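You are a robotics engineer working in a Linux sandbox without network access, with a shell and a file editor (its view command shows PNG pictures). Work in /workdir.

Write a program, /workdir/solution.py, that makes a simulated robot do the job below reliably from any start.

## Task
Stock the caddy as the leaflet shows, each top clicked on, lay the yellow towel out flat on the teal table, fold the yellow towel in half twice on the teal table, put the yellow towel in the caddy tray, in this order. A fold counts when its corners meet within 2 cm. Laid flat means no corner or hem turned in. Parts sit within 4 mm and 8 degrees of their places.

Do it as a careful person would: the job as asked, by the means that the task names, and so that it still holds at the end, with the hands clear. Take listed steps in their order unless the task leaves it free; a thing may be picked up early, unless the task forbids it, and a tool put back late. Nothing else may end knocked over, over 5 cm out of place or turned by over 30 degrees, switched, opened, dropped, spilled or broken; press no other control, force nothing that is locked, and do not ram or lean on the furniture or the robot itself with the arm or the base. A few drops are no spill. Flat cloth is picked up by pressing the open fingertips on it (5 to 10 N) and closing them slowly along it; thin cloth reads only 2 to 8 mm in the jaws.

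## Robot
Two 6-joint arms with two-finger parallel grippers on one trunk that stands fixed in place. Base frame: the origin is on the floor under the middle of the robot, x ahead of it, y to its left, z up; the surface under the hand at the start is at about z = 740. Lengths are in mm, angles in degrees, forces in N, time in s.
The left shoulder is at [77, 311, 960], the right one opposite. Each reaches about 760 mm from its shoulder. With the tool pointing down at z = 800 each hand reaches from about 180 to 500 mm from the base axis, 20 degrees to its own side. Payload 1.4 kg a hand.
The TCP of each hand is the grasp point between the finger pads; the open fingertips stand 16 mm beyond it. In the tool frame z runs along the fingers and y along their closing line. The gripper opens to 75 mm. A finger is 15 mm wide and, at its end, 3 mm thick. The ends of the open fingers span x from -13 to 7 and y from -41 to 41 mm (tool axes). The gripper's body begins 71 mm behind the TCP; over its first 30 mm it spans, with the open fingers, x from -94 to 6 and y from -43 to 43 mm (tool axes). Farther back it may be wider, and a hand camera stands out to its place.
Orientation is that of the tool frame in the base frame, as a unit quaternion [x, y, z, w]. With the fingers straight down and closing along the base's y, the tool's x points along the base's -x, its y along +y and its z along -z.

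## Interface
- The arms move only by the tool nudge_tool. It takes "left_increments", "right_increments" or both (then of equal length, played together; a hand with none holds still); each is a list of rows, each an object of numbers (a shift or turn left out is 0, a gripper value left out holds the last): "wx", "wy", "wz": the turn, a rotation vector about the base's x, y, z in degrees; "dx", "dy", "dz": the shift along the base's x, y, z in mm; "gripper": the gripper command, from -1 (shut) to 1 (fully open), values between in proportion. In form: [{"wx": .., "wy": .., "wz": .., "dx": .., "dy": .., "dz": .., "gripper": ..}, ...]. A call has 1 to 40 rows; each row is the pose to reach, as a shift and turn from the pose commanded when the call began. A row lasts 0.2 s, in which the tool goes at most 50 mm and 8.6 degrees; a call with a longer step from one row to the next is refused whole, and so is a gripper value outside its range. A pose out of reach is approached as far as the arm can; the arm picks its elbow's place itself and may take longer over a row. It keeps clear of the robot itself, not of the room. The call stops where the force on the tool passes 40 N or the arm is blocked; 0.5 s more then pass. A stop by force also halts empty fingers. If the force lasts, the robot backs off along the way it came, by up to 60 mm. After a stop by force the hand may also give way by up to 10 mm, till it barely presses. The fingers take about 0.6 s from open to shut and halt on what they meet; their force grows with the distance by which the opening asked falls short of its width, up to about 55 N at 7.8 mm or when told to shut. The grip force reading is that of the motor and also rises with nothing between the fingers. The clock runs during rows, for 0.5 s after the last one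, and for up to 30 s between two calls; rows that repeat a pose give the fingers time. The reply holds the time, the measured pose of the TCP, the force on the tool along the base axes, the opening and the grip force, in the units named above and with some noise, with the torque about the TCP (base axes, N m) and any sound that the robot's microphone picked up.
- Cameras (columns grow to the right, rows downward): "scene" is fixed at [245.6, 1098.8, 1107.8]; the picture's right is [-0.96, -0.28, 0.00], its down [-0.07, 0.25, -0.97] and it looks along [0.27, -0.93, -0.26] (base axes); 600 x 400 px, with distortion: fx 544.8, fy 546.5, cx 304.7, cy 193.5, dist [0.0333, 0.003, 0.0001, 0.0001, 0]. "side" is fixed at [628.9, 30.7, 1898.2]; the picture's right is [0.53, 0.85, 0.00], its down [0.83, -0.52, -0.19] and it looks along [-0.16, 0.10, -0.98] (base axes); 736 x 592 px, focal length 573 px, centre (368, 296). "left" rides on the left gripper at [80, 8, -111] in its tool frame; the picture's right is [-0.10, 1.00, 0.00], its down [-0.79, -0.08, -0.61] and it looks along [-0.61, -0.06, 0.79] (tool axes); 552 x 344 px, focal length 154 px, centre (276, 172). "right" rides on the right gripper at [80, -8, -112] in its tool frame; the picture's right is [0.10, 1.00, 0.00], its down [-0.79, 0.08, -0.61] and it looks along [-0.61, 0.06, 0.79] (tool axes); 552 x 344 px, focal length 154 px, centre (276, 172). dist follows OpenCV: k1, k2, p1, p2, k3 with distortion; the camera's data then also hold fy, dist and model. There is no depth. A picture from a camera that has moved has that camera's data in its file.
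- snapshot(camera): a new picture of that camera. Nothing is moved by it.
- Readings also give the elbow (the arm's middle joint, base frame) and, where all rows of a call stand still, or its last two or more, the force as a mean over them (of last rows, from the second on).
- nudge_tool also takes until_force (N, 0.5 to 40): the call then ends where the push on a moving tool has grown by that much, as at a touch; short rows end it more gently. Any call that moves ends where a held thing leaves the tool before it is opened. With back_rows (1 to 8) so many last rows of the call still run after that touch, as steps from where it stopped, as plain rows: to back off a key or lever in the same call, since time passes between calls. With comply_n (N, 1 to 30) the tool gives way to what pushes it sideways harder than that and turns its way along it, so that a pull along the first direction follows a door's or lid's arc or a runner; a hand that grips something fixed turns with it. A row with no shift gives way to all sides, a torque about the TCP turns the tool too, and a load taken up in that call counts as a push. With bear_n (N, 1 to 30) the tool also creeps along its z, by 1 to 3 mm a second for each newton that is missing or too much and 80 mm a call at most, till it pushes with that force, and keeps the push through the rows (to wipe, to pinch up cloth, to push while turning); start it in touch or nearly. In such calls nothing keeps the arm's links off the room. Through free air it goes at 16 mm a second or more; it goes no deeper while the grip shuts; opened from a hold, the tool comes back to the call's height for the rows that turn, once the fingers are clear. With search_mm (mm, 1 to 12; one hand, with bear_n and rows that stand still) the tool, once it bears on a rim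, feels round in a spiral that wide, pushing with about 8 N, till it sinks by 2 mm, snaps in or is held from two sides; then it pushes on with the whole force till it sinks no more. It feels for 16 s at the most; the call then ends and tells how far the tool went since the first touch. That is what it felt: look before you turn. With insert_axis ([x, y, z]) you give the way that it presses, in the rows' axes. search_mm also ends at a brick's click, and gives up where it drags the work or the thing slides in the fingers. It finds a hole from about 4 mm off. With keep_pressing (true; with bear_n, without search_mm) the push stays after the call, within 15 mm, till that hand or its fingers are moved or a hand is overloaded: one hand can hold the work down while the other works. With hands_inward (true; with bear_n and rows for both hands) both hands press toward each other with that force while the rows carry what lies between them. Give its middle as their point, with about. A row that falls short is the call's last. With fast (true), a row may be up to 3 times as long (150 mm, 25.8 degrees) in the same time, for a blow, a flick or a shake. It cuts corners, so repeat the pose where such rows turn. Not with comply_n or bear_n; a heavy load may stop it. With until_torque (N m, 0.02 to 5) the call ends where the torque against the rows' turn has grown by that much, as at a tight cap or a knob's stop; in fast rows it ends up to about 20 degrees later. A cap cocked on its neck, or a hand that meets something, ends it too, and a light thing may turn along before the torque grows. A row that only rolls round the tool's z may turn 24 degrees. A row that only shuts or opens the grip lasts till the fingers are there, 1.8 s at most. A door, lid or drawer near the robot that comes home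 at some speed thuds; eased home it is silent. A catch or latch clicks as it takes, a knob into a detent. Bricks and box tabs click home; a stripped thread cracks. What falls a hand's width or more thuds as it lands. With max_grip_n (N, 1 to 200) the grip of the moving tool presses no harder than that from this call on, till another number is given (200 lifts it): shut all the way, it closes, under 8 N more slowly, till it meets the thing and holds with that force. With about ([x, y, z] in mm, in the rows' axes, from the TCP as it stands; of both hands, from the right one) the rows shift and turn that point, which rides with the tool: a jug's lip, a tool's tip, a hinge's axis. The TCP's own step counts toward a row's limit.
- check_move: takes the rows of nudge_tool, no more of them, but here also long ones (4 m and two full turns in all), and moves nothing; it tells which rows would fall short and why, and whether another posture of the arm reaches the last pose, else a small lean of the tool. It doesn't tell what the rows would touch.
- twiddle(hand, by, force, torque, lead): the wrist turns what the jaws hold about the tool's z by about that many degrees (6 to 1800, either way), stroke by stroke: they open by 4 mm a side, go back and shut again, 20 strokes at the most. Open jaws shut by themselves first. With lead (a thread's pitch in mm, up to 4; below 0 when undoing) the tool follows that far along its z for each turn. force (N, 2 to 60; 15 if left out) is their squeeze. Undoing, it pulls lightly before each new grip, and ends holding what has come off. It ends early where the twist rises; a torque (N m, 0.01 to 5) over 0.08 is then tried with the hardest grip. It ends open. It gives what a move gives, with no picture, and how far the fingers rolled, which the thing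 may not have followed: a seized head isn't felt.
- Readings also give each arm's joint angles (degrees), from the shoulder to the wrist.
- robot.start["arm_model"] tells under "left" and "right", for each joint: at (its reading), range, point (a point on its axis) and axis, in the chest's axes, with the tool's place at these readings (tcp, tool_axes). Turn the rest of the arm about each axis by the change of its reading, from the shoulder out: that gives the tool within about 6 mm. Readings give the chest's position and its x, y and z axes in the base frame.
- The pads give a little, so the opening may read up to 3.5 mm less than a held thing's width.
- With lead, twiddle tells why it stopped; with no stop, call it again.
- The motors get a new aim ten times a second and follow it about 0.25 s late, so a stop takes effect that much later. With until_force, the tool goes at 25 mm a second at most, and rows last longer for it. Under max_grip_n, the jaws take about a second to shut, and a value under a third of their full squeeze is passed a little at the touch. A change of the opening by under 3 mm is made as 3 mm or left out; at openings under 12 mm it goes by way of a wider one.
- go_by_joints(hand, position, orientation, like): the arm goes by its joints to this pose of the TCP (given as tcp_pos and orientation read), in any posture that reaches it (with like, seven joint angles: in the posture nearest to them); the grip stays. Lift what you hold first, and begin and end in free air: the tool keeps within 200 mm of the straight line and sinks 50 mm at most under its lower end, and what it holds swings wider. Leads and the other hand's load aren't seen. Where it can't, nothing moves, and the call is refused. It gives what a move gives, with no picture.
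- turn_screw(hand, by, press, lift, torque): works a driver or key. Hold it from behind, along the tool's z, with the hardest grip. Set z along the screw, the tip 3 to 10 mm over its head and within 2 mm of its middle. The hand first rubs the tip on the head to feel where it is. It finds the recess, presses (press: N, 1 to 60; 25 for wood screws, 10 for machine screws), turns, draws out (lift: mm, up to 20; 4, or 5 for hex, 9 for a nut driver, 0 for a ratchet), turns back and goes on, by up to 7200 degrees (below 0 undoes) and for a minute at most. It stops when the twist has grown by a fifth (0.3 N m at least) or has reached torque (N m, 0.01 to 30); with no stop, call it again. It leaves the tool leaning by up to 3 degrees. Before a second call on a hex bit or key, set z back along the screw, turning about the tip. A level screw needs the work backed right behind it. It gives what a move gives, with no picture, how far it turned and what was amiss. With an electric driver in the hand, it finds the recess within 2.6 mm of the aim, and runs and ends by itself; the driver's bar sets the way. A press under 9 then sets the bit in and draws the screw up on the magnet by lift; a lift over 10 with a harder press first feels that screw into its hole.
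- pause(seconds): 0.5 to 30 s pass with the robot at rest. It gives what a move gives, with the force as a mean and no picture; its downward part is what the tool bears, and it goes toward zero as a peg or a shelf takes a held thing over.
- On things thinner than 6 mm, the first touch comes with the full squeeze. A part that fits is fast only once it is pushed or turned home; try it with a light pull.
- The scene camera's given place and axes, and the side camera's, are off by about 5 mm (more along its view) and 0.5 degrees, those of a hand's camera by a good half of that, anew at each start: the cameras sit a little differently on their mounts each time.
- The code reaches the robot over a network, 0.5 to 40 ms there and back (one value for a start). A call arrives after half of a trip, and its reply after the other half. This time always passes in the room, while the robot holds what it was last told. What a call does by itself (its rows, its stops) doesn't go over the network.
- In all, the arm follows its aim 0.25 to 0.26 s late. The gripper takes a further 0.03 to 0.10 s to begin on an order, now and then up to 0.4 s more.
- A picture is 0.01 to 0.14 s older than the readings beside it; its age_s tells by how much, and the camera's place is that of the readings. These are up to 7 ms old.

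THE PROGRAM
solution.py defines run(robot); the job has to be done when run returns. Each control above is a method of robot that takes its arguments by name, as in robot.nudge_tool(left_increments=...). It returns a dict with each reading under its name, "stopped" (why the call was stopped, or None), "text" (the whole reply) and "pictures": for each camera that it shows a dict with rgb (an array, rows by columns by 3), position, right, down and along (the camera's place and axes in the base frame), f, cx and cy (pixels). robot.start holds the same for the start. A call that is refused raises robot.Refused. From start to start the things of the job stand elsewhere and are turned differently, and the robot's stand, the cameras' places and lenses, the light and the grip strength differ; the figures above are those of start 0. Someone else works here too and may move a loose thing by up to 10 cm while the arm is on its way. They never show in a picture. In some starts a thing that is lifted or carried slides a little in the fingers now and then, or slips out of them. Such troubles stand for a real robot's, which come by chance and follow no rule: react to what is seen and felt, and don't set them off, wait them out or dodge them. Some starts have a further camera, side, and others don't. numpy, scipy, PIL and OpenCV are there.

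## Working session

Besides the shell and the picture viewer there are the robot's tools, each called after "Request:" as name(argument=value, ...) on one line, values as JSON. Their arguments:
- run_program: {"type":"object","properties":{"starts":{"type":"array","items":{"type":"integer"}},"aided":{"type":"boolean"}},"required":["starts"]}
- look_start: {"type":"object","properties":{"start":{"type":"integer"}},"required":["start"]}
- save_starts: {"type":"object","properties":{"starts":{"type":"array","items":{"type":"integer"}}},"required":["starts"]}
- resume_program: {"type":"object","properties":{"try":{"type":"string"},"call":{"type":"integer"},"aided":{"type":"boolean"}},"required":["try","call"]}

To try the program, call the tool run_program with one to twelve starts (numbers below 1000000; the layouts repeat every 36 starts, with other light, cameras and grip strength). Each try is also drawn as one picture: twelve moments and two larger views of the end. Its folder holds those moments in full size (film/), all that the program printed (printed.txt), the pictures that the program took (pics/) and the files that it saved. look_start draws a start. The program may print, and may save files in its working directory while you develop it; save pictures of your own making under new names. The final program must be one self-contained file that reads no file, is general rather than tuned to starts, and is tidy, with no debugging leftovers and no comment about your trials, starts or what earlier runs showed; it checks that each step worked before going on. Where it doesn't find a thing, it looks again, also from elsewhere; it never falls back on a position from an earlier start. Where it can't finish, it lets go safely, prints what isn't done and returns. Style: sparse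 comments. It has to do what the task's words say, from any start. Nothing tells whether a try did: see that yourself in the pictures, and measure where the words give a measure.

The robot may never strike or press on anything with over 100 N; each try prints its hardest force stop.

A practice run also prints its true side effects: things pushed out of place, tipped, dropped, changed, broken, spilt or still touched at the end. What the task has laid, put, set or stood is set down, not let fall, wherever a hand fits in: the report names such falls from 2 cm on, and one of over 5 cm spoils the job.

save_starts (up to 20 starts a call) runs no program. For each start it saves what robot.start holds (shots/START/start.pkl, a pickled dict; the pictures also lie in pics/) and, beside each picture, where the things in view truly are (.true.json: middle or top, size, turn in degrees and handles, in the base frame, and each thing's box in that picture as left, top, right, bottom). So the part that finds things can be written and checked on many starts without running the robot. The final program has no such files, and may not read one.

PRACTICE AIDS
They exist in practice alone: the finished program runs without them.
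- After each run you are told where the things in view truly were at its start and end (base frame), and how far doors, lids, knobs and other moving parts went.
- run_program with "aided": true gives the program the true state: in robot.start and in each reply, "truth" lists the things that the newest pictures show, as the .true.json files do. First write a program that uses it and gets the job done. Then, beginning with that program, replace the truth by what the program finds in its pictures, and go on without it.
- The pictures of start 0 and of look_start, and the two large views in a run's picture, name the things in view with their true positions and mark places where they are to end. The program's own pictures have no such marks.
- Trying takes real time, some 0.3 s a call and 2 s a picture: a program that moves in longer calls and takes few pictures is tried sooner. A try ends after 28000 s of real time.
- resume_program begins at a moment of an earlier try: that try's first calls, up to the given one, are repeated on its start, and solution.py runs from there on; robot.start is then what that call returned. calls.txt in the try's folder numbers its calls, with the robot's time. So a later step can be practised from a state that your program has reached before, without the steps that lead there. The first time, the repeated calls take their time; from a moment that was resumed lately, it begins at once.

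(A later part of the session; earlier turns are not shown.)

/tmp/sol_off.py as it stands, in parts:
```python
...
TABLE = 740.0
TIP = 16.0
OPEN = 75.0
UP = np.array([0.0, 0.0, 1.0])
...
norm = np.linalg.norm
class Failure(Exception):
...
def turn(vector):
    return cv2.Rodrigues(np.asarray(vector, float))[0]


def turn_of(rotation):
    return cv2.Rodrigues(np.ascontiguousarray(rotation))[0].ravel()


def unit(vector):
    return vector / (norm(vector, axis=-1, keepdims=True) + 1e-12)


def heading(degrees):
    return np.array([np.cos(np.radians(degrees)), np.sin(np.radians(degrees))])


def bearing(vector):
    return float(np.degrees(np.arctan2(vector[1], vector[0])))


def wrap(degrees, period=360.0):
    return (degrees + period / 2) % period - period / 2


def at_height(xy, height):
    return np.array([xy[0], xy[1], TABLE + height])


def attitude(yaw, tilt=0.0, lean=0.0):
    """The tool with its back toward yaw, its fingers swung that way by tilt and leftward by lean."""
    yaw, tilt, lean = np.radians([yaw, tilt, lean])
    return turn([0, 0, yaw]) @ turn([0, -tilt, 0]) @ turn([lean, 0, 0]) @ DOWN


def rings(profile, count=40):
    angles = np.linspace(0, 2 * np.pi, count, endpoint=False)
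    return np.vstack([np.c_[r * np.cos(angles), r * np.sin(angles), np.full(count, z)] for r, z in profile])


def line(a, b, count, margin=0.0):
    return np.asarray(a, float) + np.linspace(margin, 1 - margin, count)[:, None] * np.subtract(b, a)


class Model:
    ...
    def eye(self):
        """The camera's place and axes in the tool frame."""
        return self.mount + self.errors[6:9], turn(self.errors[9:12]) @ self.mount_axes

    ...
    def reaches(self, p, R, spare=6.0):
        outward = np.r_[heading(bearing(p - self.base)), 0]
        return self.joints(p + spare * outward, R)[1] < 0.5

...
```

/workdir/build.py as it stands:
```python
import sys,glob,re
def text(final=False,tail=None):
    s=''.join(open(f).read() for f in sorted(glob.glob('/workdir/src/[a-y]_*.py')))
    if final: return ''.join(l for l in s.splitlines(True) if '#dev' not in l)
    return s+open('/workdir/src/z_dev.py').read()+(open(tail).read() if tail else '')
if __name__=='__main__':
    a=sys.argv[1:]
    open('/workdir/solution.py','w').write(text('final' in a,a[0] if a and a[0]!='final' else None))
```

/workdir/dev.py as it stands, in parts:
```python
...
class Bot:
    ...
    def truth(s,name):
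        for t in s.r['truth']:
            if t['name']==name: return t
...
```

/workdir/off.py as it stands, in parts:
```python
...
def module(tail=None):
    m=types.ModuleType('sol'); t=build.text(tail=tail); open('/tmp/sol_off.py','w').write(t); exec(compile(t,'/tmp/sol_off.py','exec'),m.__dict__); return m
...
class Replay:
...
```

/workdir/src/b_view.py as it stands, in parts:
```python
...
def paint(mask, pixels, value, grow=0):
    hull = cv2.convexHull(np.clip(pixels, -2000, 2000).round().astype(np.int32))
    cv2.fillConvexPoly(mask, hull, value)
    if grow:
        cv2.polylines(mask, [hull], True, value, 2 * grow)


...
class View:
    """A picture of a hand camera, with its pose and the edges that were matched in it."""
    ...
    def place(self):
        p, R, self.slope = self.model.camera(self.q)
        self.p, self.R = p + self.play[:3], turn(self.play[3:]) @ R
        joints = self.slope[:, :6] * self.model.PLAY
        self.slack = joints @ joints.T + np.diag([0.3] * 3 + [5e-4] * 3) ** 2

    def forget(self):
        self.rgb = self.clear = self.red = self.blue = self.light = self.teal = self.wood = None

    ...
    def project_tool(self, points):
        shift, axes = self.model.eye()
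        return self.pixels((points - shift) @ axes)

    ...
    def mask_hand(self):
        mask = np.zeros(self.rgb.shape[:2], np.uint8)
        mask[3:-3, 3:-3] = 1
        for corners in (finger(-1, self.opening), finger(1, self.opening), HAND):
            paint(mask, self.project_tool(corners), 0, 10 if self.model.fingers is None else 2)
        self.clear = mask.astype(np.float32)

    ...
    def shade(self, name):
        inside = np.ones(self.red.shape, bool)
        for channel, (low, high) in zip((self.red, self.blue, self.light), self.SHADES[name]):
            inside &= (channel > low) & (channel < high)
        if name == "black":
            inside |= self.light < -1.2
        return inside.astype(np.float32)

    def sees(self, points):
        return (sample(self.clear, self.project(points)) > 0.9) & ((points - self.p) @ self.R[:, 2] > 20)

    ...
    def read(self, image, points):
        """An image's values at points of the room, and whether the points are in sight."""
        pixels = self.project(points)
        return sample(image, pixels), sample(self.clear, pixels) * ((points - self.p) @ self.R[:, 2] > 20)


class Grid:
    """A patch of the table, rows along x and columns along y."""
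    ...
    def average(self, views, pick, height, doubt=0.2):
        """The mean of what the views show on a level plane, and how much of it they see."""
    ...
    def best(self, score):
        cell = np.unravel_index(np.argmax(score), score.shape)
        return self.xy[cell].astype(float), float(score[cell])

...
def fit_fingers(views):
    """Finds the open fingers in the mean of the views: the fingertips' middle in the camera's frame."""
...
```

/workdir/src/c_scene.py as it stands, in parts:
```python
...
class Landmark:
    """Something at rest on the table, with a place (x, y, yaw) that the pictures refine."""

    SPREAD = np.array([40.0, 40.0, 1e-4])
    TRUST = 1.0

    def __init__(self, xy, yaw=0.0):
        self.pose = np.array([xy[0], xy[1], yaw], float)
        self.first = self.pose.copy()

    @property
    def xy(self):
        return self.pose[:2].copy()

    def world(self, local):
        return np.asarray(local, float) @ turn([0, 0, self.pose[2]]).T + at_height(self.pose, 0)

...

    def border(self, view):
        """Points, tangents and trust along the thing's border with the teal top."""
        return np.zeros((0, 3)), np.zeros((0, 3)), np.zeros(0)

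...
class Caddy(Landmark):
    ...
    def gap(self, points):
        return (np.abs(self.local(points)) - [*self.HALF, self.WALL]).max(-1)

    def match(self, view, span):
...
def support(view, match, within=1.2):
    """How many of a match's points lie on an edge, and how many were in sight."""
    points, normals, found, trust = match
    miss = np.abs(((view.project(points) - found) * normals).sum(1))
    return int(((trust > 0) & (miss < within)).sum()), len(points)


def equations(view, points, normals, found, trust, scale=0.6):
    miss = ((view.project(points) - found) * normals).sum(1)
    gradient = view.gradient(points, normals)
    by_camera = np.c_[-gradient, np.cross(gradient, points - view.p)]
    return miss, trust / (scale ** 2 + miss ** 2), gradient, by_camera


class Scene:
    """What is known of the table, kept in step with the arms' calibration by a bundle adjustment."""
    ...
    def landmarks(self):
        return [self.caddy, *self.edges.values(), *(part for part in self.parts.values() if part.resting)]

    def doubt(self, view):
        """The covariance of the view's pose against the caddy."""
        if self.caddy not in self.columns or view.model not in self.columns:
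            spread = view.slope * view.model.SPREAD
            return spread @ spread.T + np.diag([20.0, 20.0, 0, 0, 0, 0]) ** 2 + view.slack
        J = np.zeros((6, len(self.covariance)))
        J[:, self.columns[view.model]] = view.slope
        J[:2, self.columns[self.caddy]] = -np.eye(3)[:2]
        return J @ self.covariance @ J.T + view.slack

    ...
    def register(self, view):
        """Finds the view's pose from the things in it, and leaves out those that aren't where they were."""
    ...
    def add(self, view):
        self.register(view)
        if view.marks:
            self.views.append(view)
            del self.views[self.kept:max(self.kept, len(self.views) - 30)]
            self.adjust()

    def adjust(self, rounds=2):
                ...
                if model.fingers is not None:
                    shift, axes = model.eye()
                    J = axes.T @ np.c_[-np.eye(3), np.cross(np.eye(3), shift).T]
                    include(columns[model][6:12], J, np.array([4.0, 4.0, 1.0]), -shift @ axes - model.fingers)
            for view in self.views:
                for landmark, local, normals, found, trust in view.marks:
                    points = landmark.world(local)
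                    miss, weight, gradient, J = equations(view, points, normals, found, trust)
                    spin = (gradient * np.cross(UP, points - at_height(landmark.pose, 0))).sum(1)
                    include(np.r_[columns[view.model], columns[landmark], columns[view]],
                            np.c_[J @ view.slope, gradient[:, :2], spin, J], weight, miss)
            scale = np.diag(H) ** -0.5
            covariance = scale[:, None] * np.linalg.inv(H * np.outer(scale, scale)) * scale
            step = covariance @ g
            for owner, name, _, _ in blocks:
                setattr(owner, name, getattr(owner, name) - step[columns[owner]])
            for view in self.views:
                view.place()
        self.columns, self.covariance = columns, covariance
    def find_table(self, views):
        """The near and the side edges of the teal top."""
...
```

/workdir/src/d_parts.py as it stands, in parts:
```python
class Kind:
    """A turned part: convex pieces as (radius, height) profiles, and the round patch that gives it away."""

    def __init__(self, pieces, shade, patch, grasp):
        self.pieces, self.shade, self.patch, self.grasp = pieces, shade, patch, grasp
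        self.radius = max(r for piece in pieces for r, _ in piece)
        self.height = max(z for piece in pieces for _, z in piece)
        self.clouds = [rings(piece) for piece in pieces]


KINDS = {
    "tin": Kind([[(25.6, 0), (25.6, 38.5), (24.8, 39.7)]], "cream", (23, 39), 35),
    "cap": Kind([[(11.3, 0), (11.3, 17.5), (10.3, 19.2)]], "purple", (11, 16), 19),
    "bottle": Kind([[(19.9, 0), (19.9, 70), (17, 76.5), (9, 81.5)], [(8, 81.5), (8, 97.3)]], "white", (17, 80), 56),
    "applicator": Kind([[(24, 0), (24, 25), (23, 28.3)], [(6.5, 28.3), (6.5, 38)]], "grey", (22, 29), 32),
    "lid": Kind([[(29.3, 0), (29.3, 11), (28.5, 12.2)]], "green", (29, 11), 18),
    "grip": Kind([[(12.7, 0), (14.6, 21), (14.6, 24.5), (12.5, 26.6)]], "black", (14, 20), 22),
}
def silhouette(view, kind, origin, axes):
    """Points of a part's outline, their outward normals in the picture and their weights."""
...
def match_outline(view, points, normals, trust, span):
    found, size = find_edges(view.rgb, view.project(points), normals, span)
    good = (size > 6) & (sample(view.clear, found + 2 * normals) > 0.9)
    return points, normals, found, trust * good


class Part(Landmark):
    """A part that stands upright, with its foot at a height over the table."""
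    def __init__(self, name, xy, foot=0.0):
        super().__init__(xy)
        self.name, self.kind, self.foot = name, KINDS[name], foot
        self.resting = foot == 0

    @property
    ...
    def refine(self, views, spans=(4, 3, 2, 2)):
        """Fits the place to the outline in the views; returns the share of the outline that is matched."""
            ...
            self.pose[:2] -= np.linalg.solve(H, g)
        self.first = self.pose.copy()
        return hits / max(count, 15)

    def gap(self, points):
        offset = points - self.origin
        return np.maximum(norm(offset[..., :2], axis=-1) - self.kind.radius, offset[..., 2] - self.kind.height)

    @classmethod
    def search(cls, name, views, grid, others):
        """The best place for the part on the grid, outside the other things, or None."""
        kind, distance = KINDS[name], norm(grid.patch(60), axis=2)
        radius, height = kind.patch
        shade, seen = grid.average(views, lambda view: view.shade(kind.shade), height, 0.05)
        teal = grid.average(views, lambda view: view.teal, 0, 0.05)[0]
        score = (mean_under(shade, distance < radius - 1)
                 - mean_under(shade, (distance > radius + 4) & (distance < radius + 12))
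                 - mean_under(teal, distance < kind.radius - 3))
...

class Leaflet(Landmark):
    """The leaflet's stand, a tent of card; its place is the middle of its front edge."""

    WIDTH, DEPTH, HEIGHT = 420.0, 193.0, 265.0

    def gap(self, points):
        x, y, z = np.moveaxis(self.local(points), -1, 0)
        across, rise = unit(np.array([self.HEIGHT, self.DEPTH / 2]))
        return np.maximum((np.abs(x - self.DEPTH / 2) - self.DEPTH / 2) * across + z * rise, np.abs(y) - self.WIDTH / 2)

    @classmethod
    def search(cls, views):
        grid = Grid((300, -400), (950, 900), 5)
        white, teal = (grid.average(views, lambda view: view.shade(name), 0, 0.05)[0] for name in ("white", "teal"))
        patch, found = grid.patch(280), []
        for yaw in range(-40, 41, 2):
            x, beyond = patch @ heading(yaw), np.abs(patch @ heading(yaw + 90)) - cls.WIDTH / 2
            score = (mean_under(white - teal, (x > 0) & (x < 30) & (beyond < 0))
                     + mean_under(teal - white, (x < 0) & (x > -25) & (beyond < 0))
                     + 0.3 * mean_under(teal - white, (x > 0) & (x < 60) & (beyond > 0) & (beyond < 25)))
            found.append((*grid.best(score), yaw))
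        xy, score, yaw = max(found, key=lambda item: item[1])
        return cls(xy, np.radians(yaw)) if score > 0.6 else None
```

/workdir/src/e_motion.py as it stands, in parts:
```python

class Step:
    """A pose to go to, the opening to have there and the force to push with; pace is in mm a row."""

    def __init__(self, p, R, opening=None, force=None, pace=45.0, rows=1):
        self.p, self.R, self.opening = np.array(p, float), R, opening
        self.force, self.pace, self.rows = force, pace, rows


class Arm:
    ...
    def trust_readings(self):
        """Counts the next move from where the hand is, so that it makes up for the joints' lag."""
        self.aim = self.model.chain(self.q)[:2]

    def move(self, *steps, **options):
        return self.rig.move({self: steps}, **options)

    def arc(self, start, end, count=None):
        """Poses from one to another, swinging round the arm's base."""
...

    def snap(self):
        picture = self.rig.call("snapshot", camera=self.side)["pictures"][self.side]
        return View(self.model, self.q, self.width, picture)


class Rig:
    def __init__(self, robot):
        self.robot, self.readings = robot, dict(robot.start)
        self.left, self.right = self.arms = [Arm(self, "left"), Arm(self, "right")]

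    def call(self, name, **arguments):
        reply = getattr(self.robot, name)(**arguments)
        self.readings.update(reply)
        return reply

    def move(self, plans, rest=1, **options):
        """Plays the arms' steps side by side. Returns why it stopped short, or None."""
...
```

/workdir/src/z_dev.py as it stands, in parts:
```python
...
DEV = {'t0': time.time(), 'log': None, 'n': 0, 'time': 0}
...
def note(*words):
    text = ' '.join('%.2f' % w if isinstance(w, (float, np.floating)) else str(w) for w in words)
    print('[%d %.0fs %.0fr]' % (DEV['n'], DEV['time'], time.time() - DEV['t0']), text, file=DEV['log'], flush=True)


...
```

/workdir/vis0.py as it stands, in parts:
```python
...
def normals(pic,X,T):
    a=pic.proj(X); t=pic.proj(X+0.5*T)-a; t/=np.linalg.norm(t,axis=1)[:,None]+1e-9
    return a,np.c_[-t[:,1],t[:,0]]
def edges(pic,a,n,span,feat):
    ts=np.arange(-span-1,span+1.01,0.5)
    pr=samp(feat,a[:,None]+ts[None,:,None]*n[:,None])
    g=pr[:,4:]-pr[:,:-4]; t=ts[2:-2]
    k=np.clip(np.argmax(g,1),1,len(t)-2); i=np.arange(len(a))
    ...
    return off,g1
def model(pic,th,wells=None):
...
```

```bash
cd /workdir && python3 - <<'E'
p='src/d_parts.py'; s=open(p).read()
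s=s.replace('''    """A turned part: convex pieces as (radius, height) profiles, and the round patch that gives it away."""

    def __init__(self, pieces, shade, patch, grasp):
        self.pieces, self.shade, self.patch, self.grasp = pieces, shade, patch, grasp
''','''    """A turned part: its convex pieces as (radius, height) profiles, the round patch that gives it away,
    how high over its foot the fingertips end, and how far beyond the TCP they hold it."""

    def __init__(self, pieces, shade, patch, tips, depth):
        self.shade, self.patch, self.tips, self.depth = shade, patch, tips, depth
''').replace("(23, 39), 35)","(23, 39), 19, 6)").replace("(11, 16), 19)","(11, 16), 3, 8)").replace("(17, 80), 56)","(17, 80), 38, 0)").replace("(22, 29), 32)","(22, 29), 15, 9)").replace("(29, 11), 18)","(29, 11), 2, 11)").replace("(14, 20), 22)","(14, 20), 9, 4)")
s=s.replace('''        self.clouds = [rings(piece) for piece in pieces]
''','''        self.clouds = [rings(piece) for piece in pieces]

    def grasp(self, R):
        """The TCP's place, counted from the foot, for a tool in this attitude."""
        lowest = min((R @ [x, 0, TIP])[2] for x in (-8, 5))
        return np.r_[-(R @ [-1, 0, self.depth])[:2], self.tips - lowest]
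''')
s=s.replace('''class Leaflet(Landmark):''','''class Held:
    """A part in the jaws, with its pose in the tool frame."""

    def __init__(self, part, tool):
        self.name, self.kind = part.name, part.kind
        self.origin, self.axes = (part.origin - tool[0]) @ tool[1], tool[1].T.copy()

    def pose(self, tool):
        return tool[0] + tool[1] @ self.origin, tool[1] @ self.axes

    def hide(self, view):
        for cloud in self.kind.clouds:
            paint(view.clear, view.project_tool(cloud @ self.axes.T + self.origin), 0, 3)

    def follow(self, view):
        """Fits the pose to the outline. Returns the share of it that is matched, and the slide and the turn."""
        tool, moved = view.tool(), np.zeros(4)
        first = self.origin, self.axes
        firmness = np.diag(np.array([1.0, 0.6, 4.0, np.radians(2)]) ** -2)
        slide = np.column_stack([np.cross([0, 1, 0], self.axes[:, 2]), [0, 1, 0], self.axes[:, 2]])
        for span in (7, 5, 4, 3, 2, 2):
            match = match_outline(view, *silhouette(view, self.kind, *self.pose(tool)), span)
            miss, weight, gradient, _ = equations(view, *match, 0.35 * span)
            J = np.c_[gradient @ tool[1] @ slide, (gradient * np.cross(tool[1][:, 1], match[0] - tool[0])).sum(1)]
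            moved -= np.linalg.solve(J.T @ (J * weight[:, None]) + firmness, J.T @ (weight * miss) + firmness @ moved)
            swing = turn([0, moved[3], 0])
            self.origin, self.axes = swing @ first[0] + slide @ moved[:3], swing @ first[1]
        hits, count = support(view, match)
        return hits / max(count, 10), moved


class Heap:
    """The room that the towel takes up."""

    def __init__(self, outline, height=45.0):
        self.corners = cv2.convexHull(np.float32(outline))[:, 0].astype(float)
        along = unit(np.roll(self.corners, -1, 0) - self.corners)
        self.normals, self.height = np.c_[along[:, 1], -along[:, 0]], height

    def gap(self, points):
        beside = (points[..., :2] @ self.normals.T - (self.corners * self.normals).sum(1)).max(-1)
        return np.maximum(beside, points[..., 2] - TABLE - self.height)

    @classmethod
    def search(cls, views):
        grid = Grid((120, -800), (900, 700), 5)
        yellow, seen = grid.average(views, lambda view: view.shade("yellow"), 12, 0.02)
        count, labels, stats, _ = cv2.connectedComponentsWithStats(np.uint8((yellow > 0.5 * seen) & (seen > 0.3)))
        if count < 2 or stats[1:, 4].max() < 200:
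            return None
        return cls(grid.xy[labels == 1 + np.argmax(stats[1:, 4])])


class Leaflet(Landmark):''')
open(p,'w').write(s)
p='src/c_scene.py'; s=open(p).read()
s=s.replace('''        return (np.abs(self.local(points)) - [*self.HALF, self.WALL]).max(-1)
''','''        local = self.local(points)
        block = (np.abs(local) - [*self.HALF, self.BLOCK + 1]).max(-1)
        return np.minimum(block, (np.abs(local - [0, 35, 0]) - [113, 113, self.WALL + 1.5]).max(-1))
''')
s=s.replace('''    def doubt(self, view):''','''    def obstacles(self, *but):
        things = [self.caddy, self.leaflet, self.towel, *self.parts.values()]
        return [thing for thing in things if thing is not None and thing not in but]

    def doubt(self, view):''')
s=s.replace("return [self.caddy, *self.edges.values(), *(part for part in self.parts.values() if part.resting)]","return [self.caddy, *self.edges.values(), *(part for part in self.parts.values() if part.foot == 0)]")
open(p,'w').write(s)
p='src/d_parts.py'; s=open(p).read()
s=s.replace("        self.resting = foot == 0\n","")
open(p,'w').write(s)
p='src/e_motion.py'; s=open(p).read()
s=s.replace('''class Step:''','''def hand_points(opening):
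    """Points on the fingers, the gripper's body, the wrist and the camera, in the tool frame."""
    points = []
    for z, front, thick in ((16, -8, 3), (7, -15, 5), (-4, -22, 7), (-14, -31, 10), (-24, -40, 14), (-39, -62, 20),
                            (-50, -92, 25), (-66, -92, 25)):
        points += [(x, side * (opening / 2 + y), z) for x in np.linspace(front, 5, 2 + (5 - front) // 14)
                   for y in (0, thick) for side in (-1, 1)]
    points += [(x, y, z) for x in np.linspace(-94, 6, 7) for y in np.linspace(-45, 45, 6) for z in (-66, -90)]
    points += [(x, y, z) for x in (40, 72, 88, 104) for y in (-20, 0, 20) for z in (-102, -118, -134)]
    return np.vstack([points, rings([(32, -115), (32, -140), (32, -165)], 10) - [44, 0, 0],
                      rings([(50, -180), (50, -220)], 12) - [65, 0, 0]])


def clearance(poses, opening, obstacles, held=None):
    points = hand_points(opening)
    if held:
        points = np.vstack([points, held.kind.clouds[0][::3] @ held.axes.T + held.origin])
    points = np.array([p + points @ R.T for p, R in poses])
    wrist = points[:, (hand_points(opening)[:, 2] < -30).nonzero()[0], 2].min() - TABLE
    return min([wrist] + [obstacle.gap(points).min() for obstacle in obstacles])


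class Step:''')
s=s.replace('''    def snap(self):''','''    def within_reach(self, p, R, pull=0.0):
        inward = -np.r_[heading(self.radial(p)), 0]
        pull = min(pull, max(norm((p - self.model.base)[:2]) - 260, 0))
        for shift in (0, 15, 30, 50, 75, 100, 140, -20, -40):
            if self.model.reaches(p + (pull + shift) * inward, R):
                return p + (pull + shift) * inward
        return None

    def route(self, p, R, obstacles, opening=None):
        """Steps up, over and down to a pose, as low as the obstacles allow."""
        start, options = self.pose(), []
        width = self.width if self.held else max(self.width, opening or 0)
        for pull, rise in [(pull, rise) for pull in (0, 70, 140) for rise in (0, 20, 40, 65, 95, 130)]:
            height = max(start[0][2], p[2]) + rise
            ends = [(self.within_reach(np.r_[at[:2], height], frame, pull), frame) for at, frame in (start, (p, R))]
            if any(end[0] is None for end in ends):
                continue
            poses = [ends[0], *self.arc(*ends), (p, R)]
            dense = [ends[0], *self.arc(*ends, 4 * len(poses)), *((at, R) for at in line(ends[1][0], p, 5)[1:3])]
            room = min(clearance(dense, width, obstacles, self.held), 14)
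            options.append((room - 0.01 * len(options), poses))
            if room == 14:
                break
        room, poses = max(options, key=lambda option: option[0], default=(-1, None))
        note("route room", room, len(options)) if room < 13 else None  #dev
        if room < 0:
            raise Failure("no free way for the %s hand" % self.side)
        if norm(poses[0][0] - start[0]) < 1:
            poses = poses[1:]
        if len(poses) > 1 and norm(poses[-2][0] - p) < 1:
            poses = poses[:-1]
        pace = 35 if self.held else 45
        return [Step(*pose, None if k == 0 and len(poses) > 1 else opening, pace=pace) for k, pose in enumerate(poses)]

    def settle(self, p, R, within=1.0, tries=2):
        for _ in range(tries):
            at, frame = self.pose()
            if norm(at - p) < within and norm(turn_of(R @ frame.T)) < 0.01:
                break
            self.trust_readings()
            self.move(Step(p, R))

    def snap(self):''')
s=s.replace('''        self.readings.update(reply)
''','''        self.readings.update(reply)
        self.heard += reply.get("text", "")
''').replace("        self.robot, self.readings = robot, dict(robot.start)\n","        self.robot, self.readings, self.heard = robot, dict(robot.start), \"\"\n")
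open(p,'w').write(s)
E
cat > src/f_look.py <<'E'


class Cell:
    """The robot and what it knows: looking, finding things and getting about."""

    # x, y, height, yaw, tilt and lean of the left hand and of the right hand.
    SURVEY = [((310, 300, 250, 0, 0, 0), (320, -290, 250, 0, 0, 0)),
              ((350, 390, 200, -45, 0, 15), (330, -80, 220, 60, 15, 0)),
              ((390, 270, 160, 70, 0, -25), (450, -60, 190, 20, 25, 5)),
              ((320, 190, 160, 25, -8, 10), (290, -130, 170, 105, 0, -15)),
              ((490, 130, 200, -15, 28, 0), (420, -230, 170, -50, -5, 25)),
              ((420, -10, 190, -45, 22, 0), (270, -380, 200, 50, 0, 0)),
              ((270, 130, 180, -95, -5, 10), (500, -300, 220, 30, 25, -15))]

    def __init__(self, robot):
        self.rig = Rig(robot)
        self.left, self.right = self.arms = self.rig.arms
        self.scene = Scene(arm.model for arm in self.arms)

    def other(self, arm):
        return self.right if arm is self.left else self.left

    def survey(self):
        views = {arm: [View(arm.model, arm.q, arm.width, self.rig.robot.start["pictures"][arm.side])]
                 for arm in self.arms}
        for poses in self.SURVEY:
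            self.rig.swing({arm: (at_height(pose, pose[2]), attitude(*pose[3:])) for arm, pose in zip(self.arms, poses)})
            for arm in self.arms:
                views[arm].append(arm.snap())
        scene, every = self.scene, views[self.left] + views[self.right]
        scene.caddy = Caddy.search(views[self.left]) or Caddy.search(every, range(-40, 50, 10))
        if scene.caddy is None:
            raise Failure("the caddy is not in sight")
        rim = scene.caddy.world(rings([(150, 25)]))
        for arm in self.arms:
            fit_fingers(views[arm])
            for view in sorted(views[arm], key=lambda view: -view.sees(rim).sum() / norm(view.p - rim.mean(0))):
                view.place()
                scene.add(view)
            for view in views[arm]:
                view.place()
                view.mask_hand()
            scene.find_table([view for view in every if view.marks])
        scene.leaflet, scene.towel = Leaflet.search(every), Heap.search(every)
        for name in KINDS:
            self.spot(name, every, self.table_grid())
        for view in every:
            scene.register(view)
        scene.views = [view for view in every if view.marks]
        scene.kept = len(scene.views)
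        scene.adjust(3)
        for view in every:
            view.forget()
        self.report("survey")  #dev

    def near_edge(self):
        edge = self.scene.edges.get("near")
        return edge.xy[0] if edge else self.scene.caddy.xy[0] - Caddy.HALF[0]

    def table_grid(self, around=None, reach=170):
        low, high = np.array([self.near_edge(), -650.0]), np.array([850.0, 650.0])
        if around is not None:
            low, high = np.maximum(low, around - reach), np.minimum(high, around + reach)
        return Grid(low, high, 3)

    def spot(self, name, views, grid):
        scene = self.scene
        part = Part.search(name, views, grid, scene.obstacles(scene.parts.get(name), scene.towel))
        if part:
            scene.parts[name] = part
        return part

    def look(self, arm):
        view = arm.snap()
        self.take_in(arm, view)
        return view

    def take_in(self, arm, view):
        clear = view.clear.copy()
        if arm.held:
            arm.held.hide(view)
        self.scene.add(view)
        for old in self.scene.views[:-3]:
            old.forget()
        view.clear = clear

    def go(self, arm, p, R, opening=None, but=()):
        if norm((self.other(arm).pose()[0] - p)[:2]) < 400 or (self.other(arm).pose()[0][1] - p[1]) * arm.sign > -300:
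            self.park(self.other(arm))
        arm.trust_readings()
        return arm.move(*arm.route(p, R, self.scene.obstacles(*but), opening))

    def park(self, arm):
        p, R = at_height((250, 430 * arm.sign), 200), attitude(20 * arm.sign)
        if norm(arm.pose()[0] - p) > 30:
            arm.trust_readings()
            arm.move(*arm.route(p, R, self.scene.obstacles()))

    def vantage(self, arm, xy, distance, turned=0.0):
        """A free pose from which the arm's camera has the place in sight."""
        yaw = arm.radial(xy) + turned
        for tilt in (0, 10, 20, 30, 40, 50):
            R = attitude(yaw, tilt)
            p = at_height(xy, 0) - distance * R[:, 2]
            p[2] = max(p[2], TABLE + 135)
            if arm.model.reaches(p, R) and clearance([(p, R)], OPEN, self.scene.obstacles()) > 15:
                return p, R
        return None

    def nearest_arm(self, xy):
        return min(self.arms, key=lambda arm: norm(xy - arm.model.base[:2]))

    def seek(self, name):
        """Looks for a part round the place where it was last seen, and then all over the table."""
        old = self.scene.parts.get(name)
        last = self.scene.caddy.xy - [0, 280] if old is None else old.xy
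        views = []
        for shift in ((0, 0), (-90, -110), (110, 100), (110, -110), (-90, 110), (40, -300), (240, 0), (-40, 330)):
            xy = np.maximum(last + shift, [self.near_edge() + 70, -600])
            arm = self.nearest_arm(xy)
            pose = self.vantage(arm, xy, 190)
            if pose:
                self.go(arm, *pose, OPEN)
                views.append(self.look(arm))
                views[-1].pinned = True
                part = self.spot(name, views, self.table_grid()) or self.spot(name, views[-1:], self.table_grid())
                if part:
                    return part
        raise Failure("the %s is not to be found" % name)

    def check_caddy(self, arm, view):
        """Whether the caddy is where it was; if not, finds it again."""
        scene = self.scene
        hits, count = support(view, Landmark.match(scene.caddy, view, 3))
        note("caddy support", hits, count)  #dev
        if count < 12 or hits > 0.3 * count:
            return True
        self.seek_caddy(arm)
        return False

    def seek_caddy(self, arm):
        scene, old = self.scene, self.scene.caddy
        stock = {name: old.local(part.origin) for name, part in scene.parts.items() if part.foot > 0}
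        views = []
        for shift, turned in (((-30, -40), 0), ((-60, 60), -25), ((0, -140), 30)):
            pose = self.vantage(arm, old.xy + shift, 240, turned)
            if pose:
                self.go(arm, *pose)
                views.append(arm.snap())
        caddy = Caddy.search(views, np.degrees(old.pose[2]) + np.arange(-30, 31, 3)) if views else None
        if caddy is None:
            raise Failure("the caddy is not to be found")
        caddy.filled = old.filled
        caddy.refine(views)
        scene.caddy = caddy
        for view in views:
            self.take_in(arm, view)
        for name, local in stock.items():
            scene.parts[name].pose[:2] = caddy.world(local)[:2]
E
python3 - <<'E'
p='/workdir/src/f_look.py'; s=open(p).read()
s=s.replace("                views[-1].pinned = True\n","").replace('''        for old in self.scene.views[:-3]:
            old.forget()
''','')
open(p,'w').write(s)
p='/workdir/src/c_scene.py'; s=open(p).read()
s=s.replace("            del self.views[self.kept:max(self.kept, len(self.views) - 30)]\n","            del self.views[self.kept:max(self.kept, len(self.views) - 24)]\n            for old in self.views[:-9] if self.kept else ():\n                old.forget()\n")
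s=s.replace('''    @classmethod
    def search(cls, views, yaws=(0,)):''','''    def refine(self, views):
        for span in (8, 6, 4, 3, 2):
            H, g = np.diag([0.01, 0.01, 10.0]), np.zeros(3)
            for view in views:
                match = self.match(view, span)
                miss, weight, gradient, _ = equations(view, *match, 0.3 * span)
                J = self.slope(match[0], gradient)
                H, g = H + J.T @ (J * weight[:, None]), g + J.T @ (weight * miss)
            self.pose -= np.linalg.solve(H, g)
        self.first = self.pose.copy()

    @classmethod
    def search(cls, views, yaws=(0,)):''')
s=s.replace('''    def border(self, view):
        """Points,''','''    def slope(self, points, gradient):
        return np.c_[gradient[:, :2], (gradient * np.cross(UP, points - at_height(self.pose, 0))).sum(1)]

    def border(self, view):
        """Points,''')
s=s.replace('''                    spin = (gradient * np.cross(UP, points - at_height(landmark.pose, 0))).sum(1)
''','').replace("np.c_[J @ view.slope, gradient[:, :2], spin, J]","np.c_[J @ view.slope, landmark.slope(points, gradient), J]").replace("    TRUST = 1.0\n","")
s=s.replace('''        if self.caddy not in self.columns or view.model not in self.columns:
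            spread = view.slope * view.model.SPREAD
            return spread @ spread.T + np.diag([20.0, 20.0, 0, 0, 0, 0]) ** 2 + view.slack
        J = np.zeros((6, len(self.covariance)))
        J[:, self.columns[view.model]] = view.slope
        J[:2, self.columns[self.caddy]] = -np.eye(3)[:2]
''','''        if self.covariance is None:
            spread = view.slope * view.model.SPREAD
            return spread @ spread.T + np.diag([20.0, 20.0, 0, 0, 0, 0]) ** 2 + view.slack
        anchor = self.caddy if self.caddy in self.columns else self.views[0].marks[0][0]
        J = np.zeros((6, len(self.covariance)))
        J[:, self.columns[view.model]] = view.slope
        J[:2, self.columns[anchor]] = -np.eye(3)[:2]
''')
open(p,'w').write(s)
E
cat > src/g_stock.py <<'E'


class Stocker:
    """Puts the bottle, the applicator and the tin into their wells, and clicks each one's top on."""

    PAIRS = (("bottle", "cap"), ("applicator", "grip"), ("tin", "lid"))
    WELL_FLOOR = 12.0
    OVERLAP = {"cap": 15.0, "grip": 10.0, "lid": 9.0}
    HOVER = 14.0

    def __init__(self, cell):
        self.cell, self.scene, self.rig = cell, cell.scene, cell.rig

    def run(self):
        for base, top in self.PAIRS:
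            self.install(base, None)
            self.install(top, base)

    def goal(self, name, base):
        """Where the part's foot ends, and the height at which it meets the rim."""
        if base is None:
            well = self.scene.caddy.well(name)
            return at_height(well, self.WELL_FLOOR), well[2] + 1
        under = self.scene.parts[base]
        rim = under.origin[2] + under.kind.height
        return np.r_[under.xy, rim - self.OVERLAP[name]], rim

    def install(self, name, base):
        for _ in range(8):
            part = self.scene.parts.get(name) or self.cell.seek(name)
            plan = self.plan_direct(part, base)
            if plan is None:
                self.relay(part)
                continue
            arm, picking, placing = plan
            if self.pick(arm, part, picking) and self.seat(arm, name, base, placing):
                return
        raise Failure("the %s is not in its place" % name)

    def best_yaw(self, arm, kind, foot, tilt, opening, but, liked=None):
        """The cheapest attitude with that tilt in which the arm can hold such a part there, and its cost."""
        obstacles, radial, options = self.scene.obstacles(*but), arm.radial(foot), []
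        for turned in range(-90, 91, 15):
            R = attitude(radial + turned, tilt)
            room = clearance([(foot + kind.grasp(R), R)], opening, obstacles)
            away = turned if liked is None else wrap(radial + turned - liked)
            if room > 2.5:
                options.append((abs(away) / 12 + abs(turned) / 30 + 3 * max(12 - room, 0) ** 1.3, turned, R))
        for cost, _, R in sorted(options, key=lambda option: option[:2]):
            p = foot + kind.grasp(R)
            if arm.model.reaches(p, R, 8) and arm.model.reaches(p + 45 * UP, R, 0):
                return cost, R
        return np.inf, None

    @staticmethod
    def gape(kind):
        return min(2 * kind.radius + 22, OPEN)

    def plan_direct(self, part, base):
        arm, foot, plans = self.cell.left, self.goal(part.name, base)[0], []
        for tilt in (0, 10, 20, 28):
            first, picking = self.best_yaw(arm, part.kind, part.origin, tilt, self.gape(part.kind), [part])
            if picking is not None:
                second, placing = self.best_yaw(arm, part.kind, foot, tilt, 2 * part.kind.radius + 9,
                                                [part, self.scene.parts.get(base)])
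                plans.append((first + second + 0.25 * tilt, picking, placing))
        cost, picking, placing = min(plans, key=lambda plan: plan[0], default=(np.inf, None, None))
        note("direct", part.name, [round(plan[0], 1) for plan in plans])  #dev
        return (arm, picking, placing) if cost < np.inf else None

    def free_spots(self, part):
        """Places on the table with room round them that the left hand reaches nearly upright, the best first."""
        grid = Grid((self.cell.near_edge() + 55, -140), (560, 420), 15)
        room = np.min([thing.gap(grid.points(0)) for thing in self.scene.obstacles(part)], axis=0) - part.kind.radius
        reach = norm(grid.xy - self.cell.left.model.base[:2], axis=2)
        cost = 2 * np.maximum(60 - room, 0) + np.maximum(reach - 430, 0) + 0.15 * norm(grid.xy - part.xy, axis=2)
        cost[(room < 22) | (reach < 240) | (reach > 540) | (norm(grid.xy - part.xy, axis=2) < 40)] = np.inf
        spots = []
        while len(spots) < 8 and cost.min() < np.inf:
            spots.append(grid.best(-cost)[0])
            cost[norm(grid.xy - spots[-1], axis=2) < 45] = np.inf
        return spots

    def relay(self, part):
        """Sets a part that is awkward to reach down on a better spot."""
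        plans, spots = [], self.free_spots(part)
        for arm in self.cell.arms:
            for tilt in (0, 15, 25, 32, 38, 43, 48, 53, 58):
                first, picking = self.best_yaw(arm, part.kind, part.origin, tilt, self.gape(part.kind), [part])
                for rank, xy in enumerate(spots if picking is not None else ()):
                    second, placing = self.best_yaw(arm, part.kind, at_height(xy, 0), tilt, self.gape(part.kind), [part])
                    if placing is not None:
                        plans.append((first + second + 0.4 * tilt + 2 * rank, arm, picking, placing, xy))
                        break
        if not plans:
            raise Failure("the %s is out of reach" % part.name)
        _, arm, picking, placing, xy = min(plans, key=lambda plan: plan[0])
        note("relay", part.name, arm.side, part.xy, xy, np.degrees(np.arccos(-picking[2, 2])))  #dev
        if self.pick(arm, part, picking):
            self.set_down(arm, xy, placing)

    def still_there(self, arm, part):
        """Looks at the part; where it has been moved, finds it again."""
        view = arm.snap()
        self.scene.register(view)
        fresh = Part(part.name, part.xy)
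        matched = fresh.refine([view])
        note("look", part.name, matched, fresh.xy - part.xy, self.cell.truth(part.name, fresh.origin, view))  #dev
        if matched > 0.5 and norm(fresh.xy - part.xy) < 4:
            self.cell.take_in(arm, view)
            return view, fresh
        del self.scene.parts[part.name]
        self.cell.take_in(arm, view)
        self.scene.parts[part.name] = part
        if not self.cell.spot(part.name, [view], self.cell.table_grid(part.xy)):
            self.cell.seek(part.name)
        return None, None

    def pick(self, arm, part, R):
        kind, opening = part.kind, self.gape(part.kind)
        above = max(45, kind.height - kind.tips + 12)
        p = part.origin + kind.grasp(R)
        hover = arm.within_reach(p + above * UP, R)
        if hover is None or self.cell.go(arm, hover, R, opening) or not self.still_there(arm, part)[0]:
            return False
        p = part.origin + kind.grasp(R)
        arm.trust_readings()
        stopped = arm.move(Step(p + 25 * UP, R, pace=25), Step(p + 5 * UP, R, pace=12))
        view, fresh = (None, None) if stopped else self.still_there(arm, part)
        if view is None:
            arm.move(Step(hover, R))
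            return False
        p = arm.pose()[0] + fresh.origin + kind.grasp(R) - view.tool()[0]
        arm.trust_readings()
        arm.move(Step(p, R, 2 * kind.radius + 8, rows=2), rest=0)
        arm.settle(p, R, 1.5, 1)
        arm.move(Step(p, R, 2 * kind.radius - 4, rows=3), Step(p, R, 0.0), rest=2)
        note("shut", part.name, arm.width, arm.pose()[0] - p)  #dev
        if not -6 < arm.width - 2 * kind.radius < 3:
            arm.move(Step(p, R, OPEN, rows=3), Step(hover, R, pace=25))
            return False
        view = arm.snap()
        self.scene.register(view)
        matched = fresh.refine([view])
        arm.held = Held(fresh, view.tool())
        note("held", matched, arm.held.origin, self.cell.truth(part.name, fresh.origin, view))  #dev
        del self.scene.parts[part.name]
        arm.move(Step(p + 15 * UP, R, pace=10), rest=0)
        return self.keeps(arm)

    def keeps(self, arm):
        """Whether the part is still in the jaws; if not, finds it again."""
        held = arm.held
        if -6 < arm.width - 2 * held.kind.radius < 3:
            return True
        note("LOST", held.name, arm.width)  #dev
        p, R = arm.pose()
        arm.held, self.scene.parts[held.name] = None, Part(held.name, p)
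        arm.move(Step(p + 30 * UP, R, OPEN, rows=3))
        self.cell.seek(held.name)
        return False

    def carry(self, arm, foot, R, but=()):
        for _ in range(3):
            stopped = self.cell.go(arm, foot - R @ arm.held.origin, R, but=but)
            if not self.keeps(arm):
                return False
            if not stopped:
                return True
        raise Failure("the %s hand is blocked" % arm.side)

    def release(self, arm, p, R):
        kind, arm.held = arm.held.kind, None
        arm.move(Step(p, R, rows=2), Step(p, R, 2 * kind.radius - 2, rows=1), Step(p, R, 2 * kind.radius + 9, rows=4),
                 Step(p, R), Step(p + (kind.height - kind.tips + 10) * UP, R, pace=12), rest=0)

    def set_down(self, arm, xy, R):
        name = arm.held.name
        if not self.carry(arm, at_height(xy, self.HOVER), R):
            return
        p, R = self.aim(arm, arm.snap(), at_height(xy, 0))[:2]
        arm.trust_readings()
        arm.move(Step(p + 3 * UP, R, pace=6), Step(p, R, force=-3 * UP, rows=3))
        note("set down", arm.pose()[0] - p)  #dev
        self.release(arm, np.r_[p[:2], arm.pose()[0][2]], R)
        self.scene.parts[name] = Part(name, xy)

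    def aim(self, arm, view, foot):
        """The tool's pose that stands the held part upright on that spot, and how far it is off to the side."""
        held = arm.held
        first = held.origin, held.axes
        matched, moved = held.follow(view)
        note("follow", matched, moved * [1, 1, 1, 57.3], self.cell.truth(held.name, held.pose(view.tool())[0], view, True))  #dev
        if matched < 0.35 or (norm(moved[:3]) < 2 and abs(moved[3]) < 0.035):
            held.origin, held.axes = first
        (p, R), seen = arm.pose(), view.tool()
        origin, axes = held.pose(seen)
        swing = turn(np.cross(axes[:, 2], UP))
        return p + foot - seen[0] - swing @ (origin - seen[0]), swing @ R, norm((foot - origin)[:2])

    def line_up(self, arm, name, base, R):
        """Brings the held part just over its seat. Returns the tool's pose at the seat."""
        arrived = False
        for _ in range(7):
            foot, rim = self.goal(name, base)
            if not arrived and not self.carry(arm, np.r_[foot[:2], rim + self.HOVER], R, [self.scene.parts.get(base)]):
                return None
            view = self.cell.look(arm)
            if not self.cell.check_caddy(arm, view):
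                arrived = False
                continue
            foot, rim = self.goal(name, base)
            p, R, off = self.aim(arm, view, foot)
            note("off", off, (p - arm.pose()[0]))  #dev
            if arrived and off < 0.8:
                break
            arrived = True
            arm.trust_readings()
            arm.move(Step(p + (rim - foot[2] + 5) * UP, R, pace=8))
            if not self.keeps(arm):
                return None
        return p, R, rim - foot[2]

    def seat(self, arm, name, base, R):
        lined = self.line_up(arm, name, base, R)
        if lined is None:
            return False
        seat, R, depth = lined
        self.rig.heard = ""
        shifts = [np.zeros(2)] + [radius * heading(angle + 15 * radius) for radius in (1.5, 3.0) for angle in range(0, 360, 60)]
        for shift in shifts:
            p = seat + np.r_[shift, 0]
            arm.settle(p + (depth + 4) * UP, R, 1.0 if shift.any() else 9)
            arm.trust_readings()
            arm.move(Step(p + (depth - 2) * UP, R, pace=3), Step(p + (depth - 2) * UP, R, force=-4 * UP, rows=3))
            note("peck", shift, arm.pose()[0] - p, "depth", depth, arm.force)  #dev
            if arm.pose()[0][2] < p[2] + depth - 3.5:
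                break
            arm.move(Step(p + (depth + 4) * UP, R, rows=2), rest=0)
        p = np.r_[arm.pose()[0][:2], p[2]]
        for force in (4, 8) if base is None else (4, 8, 12, 16, 20, 24, 28, 32):
            stopped = arm.move(Step(p, R, force=-force * UP, rows=3))
            note("push", force, arm.pose()[0] - p, arm.force, np.degrees(turn_of(arm.pose()[1] @ R.T)), arm.width, [l for l in self.rig.readings["text"].splitlines() if "ound" in l or "click" in l])  #dev
            if stopped or "click" in self.rig.heard:
                break
        p = np.r_[p[:2], arm.pose()[0][2] + 0.5]
        foot = arm.held.pose((p, R))[0]
        self.release(arm, p, R)
        self.scene.parts[name] = Part(name, self.goal(name, base)[0], self.goal(name, base)[0][2] - TABLE)
        if base is None:
            self.scene.caddy.filled.add(name)
        arm.move(Step(arm.pose()[0] + 20 * UP, R, 60))
        view = self.cell.look(arm)
        note("placed", name, foot - self.goal(name, base)[0], self.cell.truth(name, self.goal(name, base)[0], view))  #dev
        return True
E
cat > src/y_main.py <<'E'


def run(robot):
    cell = Cell(robot)
    try:
        cell.survey()
        Stocker(cell).run()
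    except Failure as failure:
        print("Not done:", failure)
E
cat >> src/z_dev.py <<'E'


NAMES = {'tin': 'wax tin', 'applicator': 'wax applicator', 'bottle': 'polish bottle', 'lid': 'wax tin lid', 'cap': 'polish cap', 'grip': 'applicator grip'}


def _offset(self):
    t = DEV.get('truth', {}).get('waxing caddy')
    if t and self.scene.caddy: DEV['off'] = np.r_[self.scene.caddy.xy - t['centre'][:2], 0]
    return DEV.get('off', np.zeros(3))


def _truth(self, name, foot, view=None, held=False):
    t = DEV.get('truth', {}).get(NAMES[name])
    if not t: return ''
    return 'true-est %s tilt %s' % (np.r_[t['centre'][:2], t['centre'][2] - t['size'][2] / 2] + _offset(self) - foot, t.get('tilt'))


def _report(self, tag):
    s = self.scene
    note(tag, 'caddy', s.caddy.pose, 'off', _offset(self), 'leaflet', s.leaflet and s.leaflet.pose, {k: p.xy for k, p in s.parts.items()})


Cell.truth, Cell.report = _truth, _report
E
cat > t18.py <<'E'
from off import *; import time
m=module()
for st in (0,2,3,4,15,18,20,22,24,27,28,32):
    c=m.Cell(Replay(f'007_start{st}',m)); m.note=lambda *a:None; c.survey(); S=m.Stocker(c); t=time.time(); out=[]
    class Stop(Exception): pass
    def pick(arm,part,R): out.append('%s:relay %s t%d'%(part.name,arm.side[0],round(np.degrees(np.arccos(-R[2,2]))))); return True
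    def sd(arm,xy,R): c.scene.parts[name]=m.Part(name,xy)
    S.pick=pick; S.set_down=sd
    for b,tp in S.PAIRS:
        for name,base in((b,None),(tp,b)):
            for k in range(3):
                pl=S.plan_direct(c.scene.parts[name],base)
                if pl: break
                try: S.relay(c.scene.parts[name])
                except m.Failure as e: out.append(str(e)); break
            g=S.goal(name,base)[0]; c.scene.parts[name]=m.Part(name,g,g[2]-740)
            if pl: out.append('%s t%d y%d>%d'%(name[:3],round(np.degrees(np.arccos(-pl[1][2,2]))),m.bearing(pl[1][:,1])-90,m.bearing(pl[2][:,1])-90))
    print(st,'%.0fs'%(time.time()-t),' | '.join(out))
E
python3 t18.py
```

```text
0 3s bot t10 y-22>-14 | cap t0 y-48>-14 | applicator:relay l t48 | applicator:relay l t0 | applicator:relay l t0 | gri t20 y-30>-16 | tin t10 y-45>-50 | lid:relay r t32 | lid t0 y-35>-20
2 4s bot t20 y-31>-34 | cap t0 y-53>-34 | applicator:relay r t0 | applicator:relay l t0 | applicator:relay l t0 | grip:relay r t25 | gri t20 y-58>-25 | tin:relay r t32 | tin t10 y-63>-47 | lid t20 y-45>-47
3 2s bot t0 y-55>-9 | cap t0 y-44>-9 | applicator:relay l t15 | applicator:relay l t0 | applicator:relay l t0 | gri t20 y-50>-12 | tin t10 y-33>-47 | lid t0 y-30>-17
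4 4s bot t10 y-25>-12 | the cap is out of reach | applicator:relay l t0 | applicator:relay l t0 | applicator:relay l t0 | grip:relay l t38 | gri t20 y-34>-14 | tin t10 y-48>-47 | lid t20 y-32>-17
15 3s bot t10 y-53>-38 | cap:relay r t15 | cap t0 y-57>-38 | applicator:relay r t0 | applicator:relay l t0 | applicator:relay l t0 | gri t28 y-69>-45 | tin t20 y-26>-54 | lid t28 y-51>-54
18 2s bot t10 y-20>0 | cap t0 y-30>0 | applicator:relay l t0 | applicator:relay l t0 | applicator:relay l t0 | gri t20 y-25>0 | tin t10 y-28>-45 | lid t28 y-12>0
20 2s bot t10 y-13>0 | cap t0 y-14>0 | applicator:relay l t0 | applicator:relay l t0 | applicator:relay l t0 | gri t20 y-32>-1 | tin t10 y-45>-46 | lid t10 y-26>-1
22 5s bot t10 y-53>-30 | cap t20 y-62>-30 | applicator:relay r t25 | applicator:relay r t0 | applicator:relay r t0 | grip:relay r t15 | gri t20 y-55>-20 | tin t10 y-45>-41 | lid:relay r t25 | lid t0 y-56>-26
24 3s bot t10 y-24>-13 | cap t20 y-21>-13 | applicator:relay l t0 | applicator:relay l t0 | applicator:relay l t0 | gri t20 y-65>-16 | tin:relay l t43 | tin t10 y-54>-50 | lid t0 y-38>-20
27 3s bottle:relay l t58 | bot t10 y-21>-6 | cap t10 y-31>-6 | applicator:relay l t0 | applicator:relay l t0 | applicator:relay l t0 | gri t20 y-31>-7 | tin t10 y-16>-39 | lid t28 y-26>-9
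28 4s bot t10 y-21>-6 | cap t20 y-29>-6 | applicator:relay l t48 | applicator:relay l t0 | applicator:relay l t0 | gri t20 y-31>-7 | tin t20 y-28>-39 | lid:relay l t43 | lid t0 y-27>-9
32 3s bot t20 y-29>-20 | cap t0 y-50>-20 | applicator:relay r t0 | applicator:relay l t0 | applicator:relay l t0 | gri t28 y-41>-24 | tin t10 y-37>-44 | lid:relay r t38 | lid t0 y-43>-29
```

```bash
cd /workdir && python3 - <<'E'
p='src/d_parts.py'; s=open(p).read()
s=s.replace("(22, 29), 15, 9)","(22, 29), 17, 10)").replace("return np.maximum(beside, points[..., 2] - TABLE - self.height)","return np.maximum(beside, points[..., 2] - TABLE - np.clip(3 - 0.4 * beside, 3, self.height))")
open(p,'w').write(s)
E
python3 t18.py | cut -c1-250; python3 build.py
```

```text
0 2s bot t10 y-22>-14 | cap t0 y-48>-14 | applicator:relay l t48 | app t28 y-45>-16 | gri t20 y-30>-16 | tin t10 y-45>-50 | lid:relay r t32 | lid t0 y-35>-20
2 3s bot t20 y-31>-34 | cap t0 y-53>-34 | app t28 y-56>-40 | grip:relay r t25 | gri t20 y-58>-25 | tin:relay r t32 | tin t10 y-63>-47 | lid t20 y-45>-47
3 1s bot t0 y-55>-9 | cap t0 y-44>-9 | app t28 y-26>-27 | gri t20 y-50>-12 | tin t10 y-33>-47 | lid t0 y-30>-17
4 3s bot t10 y-25>-12 | cap:relay r t43 | cap t10 y-44>-12 | app t28 y-32>-29 | grip:relay l t38 | gri t20 y-34>-14 | tin t10 y-48>-47 | lid t20 y-32>-17
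15 2s bot t10 y-53>-38 | cap:relay r t15 | cap t0 y-57>-38 | app t28 y-65>-30 | gri t28 y-69>-45 | tin t20 y-26>-54 | lid t28 y-51>-54
18 1s bot t10 y-20>0 | cap t0 y-30>0 | app t10 y-33>0 | gri t20 y-25>0 | tin t10 y-28>-45 | lid t28 y-12>0
20 1s bot t10 y-13>0 | cap t0 y-14>0 | app t10 y-20>-1 | gri t20 y-32>-1 | tin t10 y-45>-46 | lid t10 y-26>-1
22 5s bot t10 y-53>-30 | cap t20 y-62>-30 | applicator:relay r t25 | app t28 y-56>-35 | grip:relay r t0 | gri t20 y-55>-20 | tin t10 y-45>-41 | lid:relay r t25 | lid t0 y-56>-26
24 2s bot t10 y-24>-13 | cap t20 y-21>-13 | app t28 y-56>-16 | gri t20 y-65>-16 | tin:relay l t43 | tin t10 y-54>-50 | lid t0 y-38>-20
27 2s bottle:relay l t58 | bot t10 y-21>-6 | cap t10 y-31>-6 | app t20 y-42>-22 | gri t20 y-31>-7 | tin t10 y-16>-39 | lid t28 y-26>-9
28 4s bot t10 y-21>-6 | cap t20 y-29>-6 | applicator:relay l t48 | app t20 y-44>-22 | gri t20 y-31>-7 | tin t20 y-28>-39 | lid:relay l t43 | lid t0 y-27>-9
32 2s bot t20 y-29>-20 | cap t0 y-50>-20 | app t20 y-55>-24 | gri t28 y-41>-24 | tin t10 y-37>-44 | lid:relay r t38 | lid t0 y-43>-29
```

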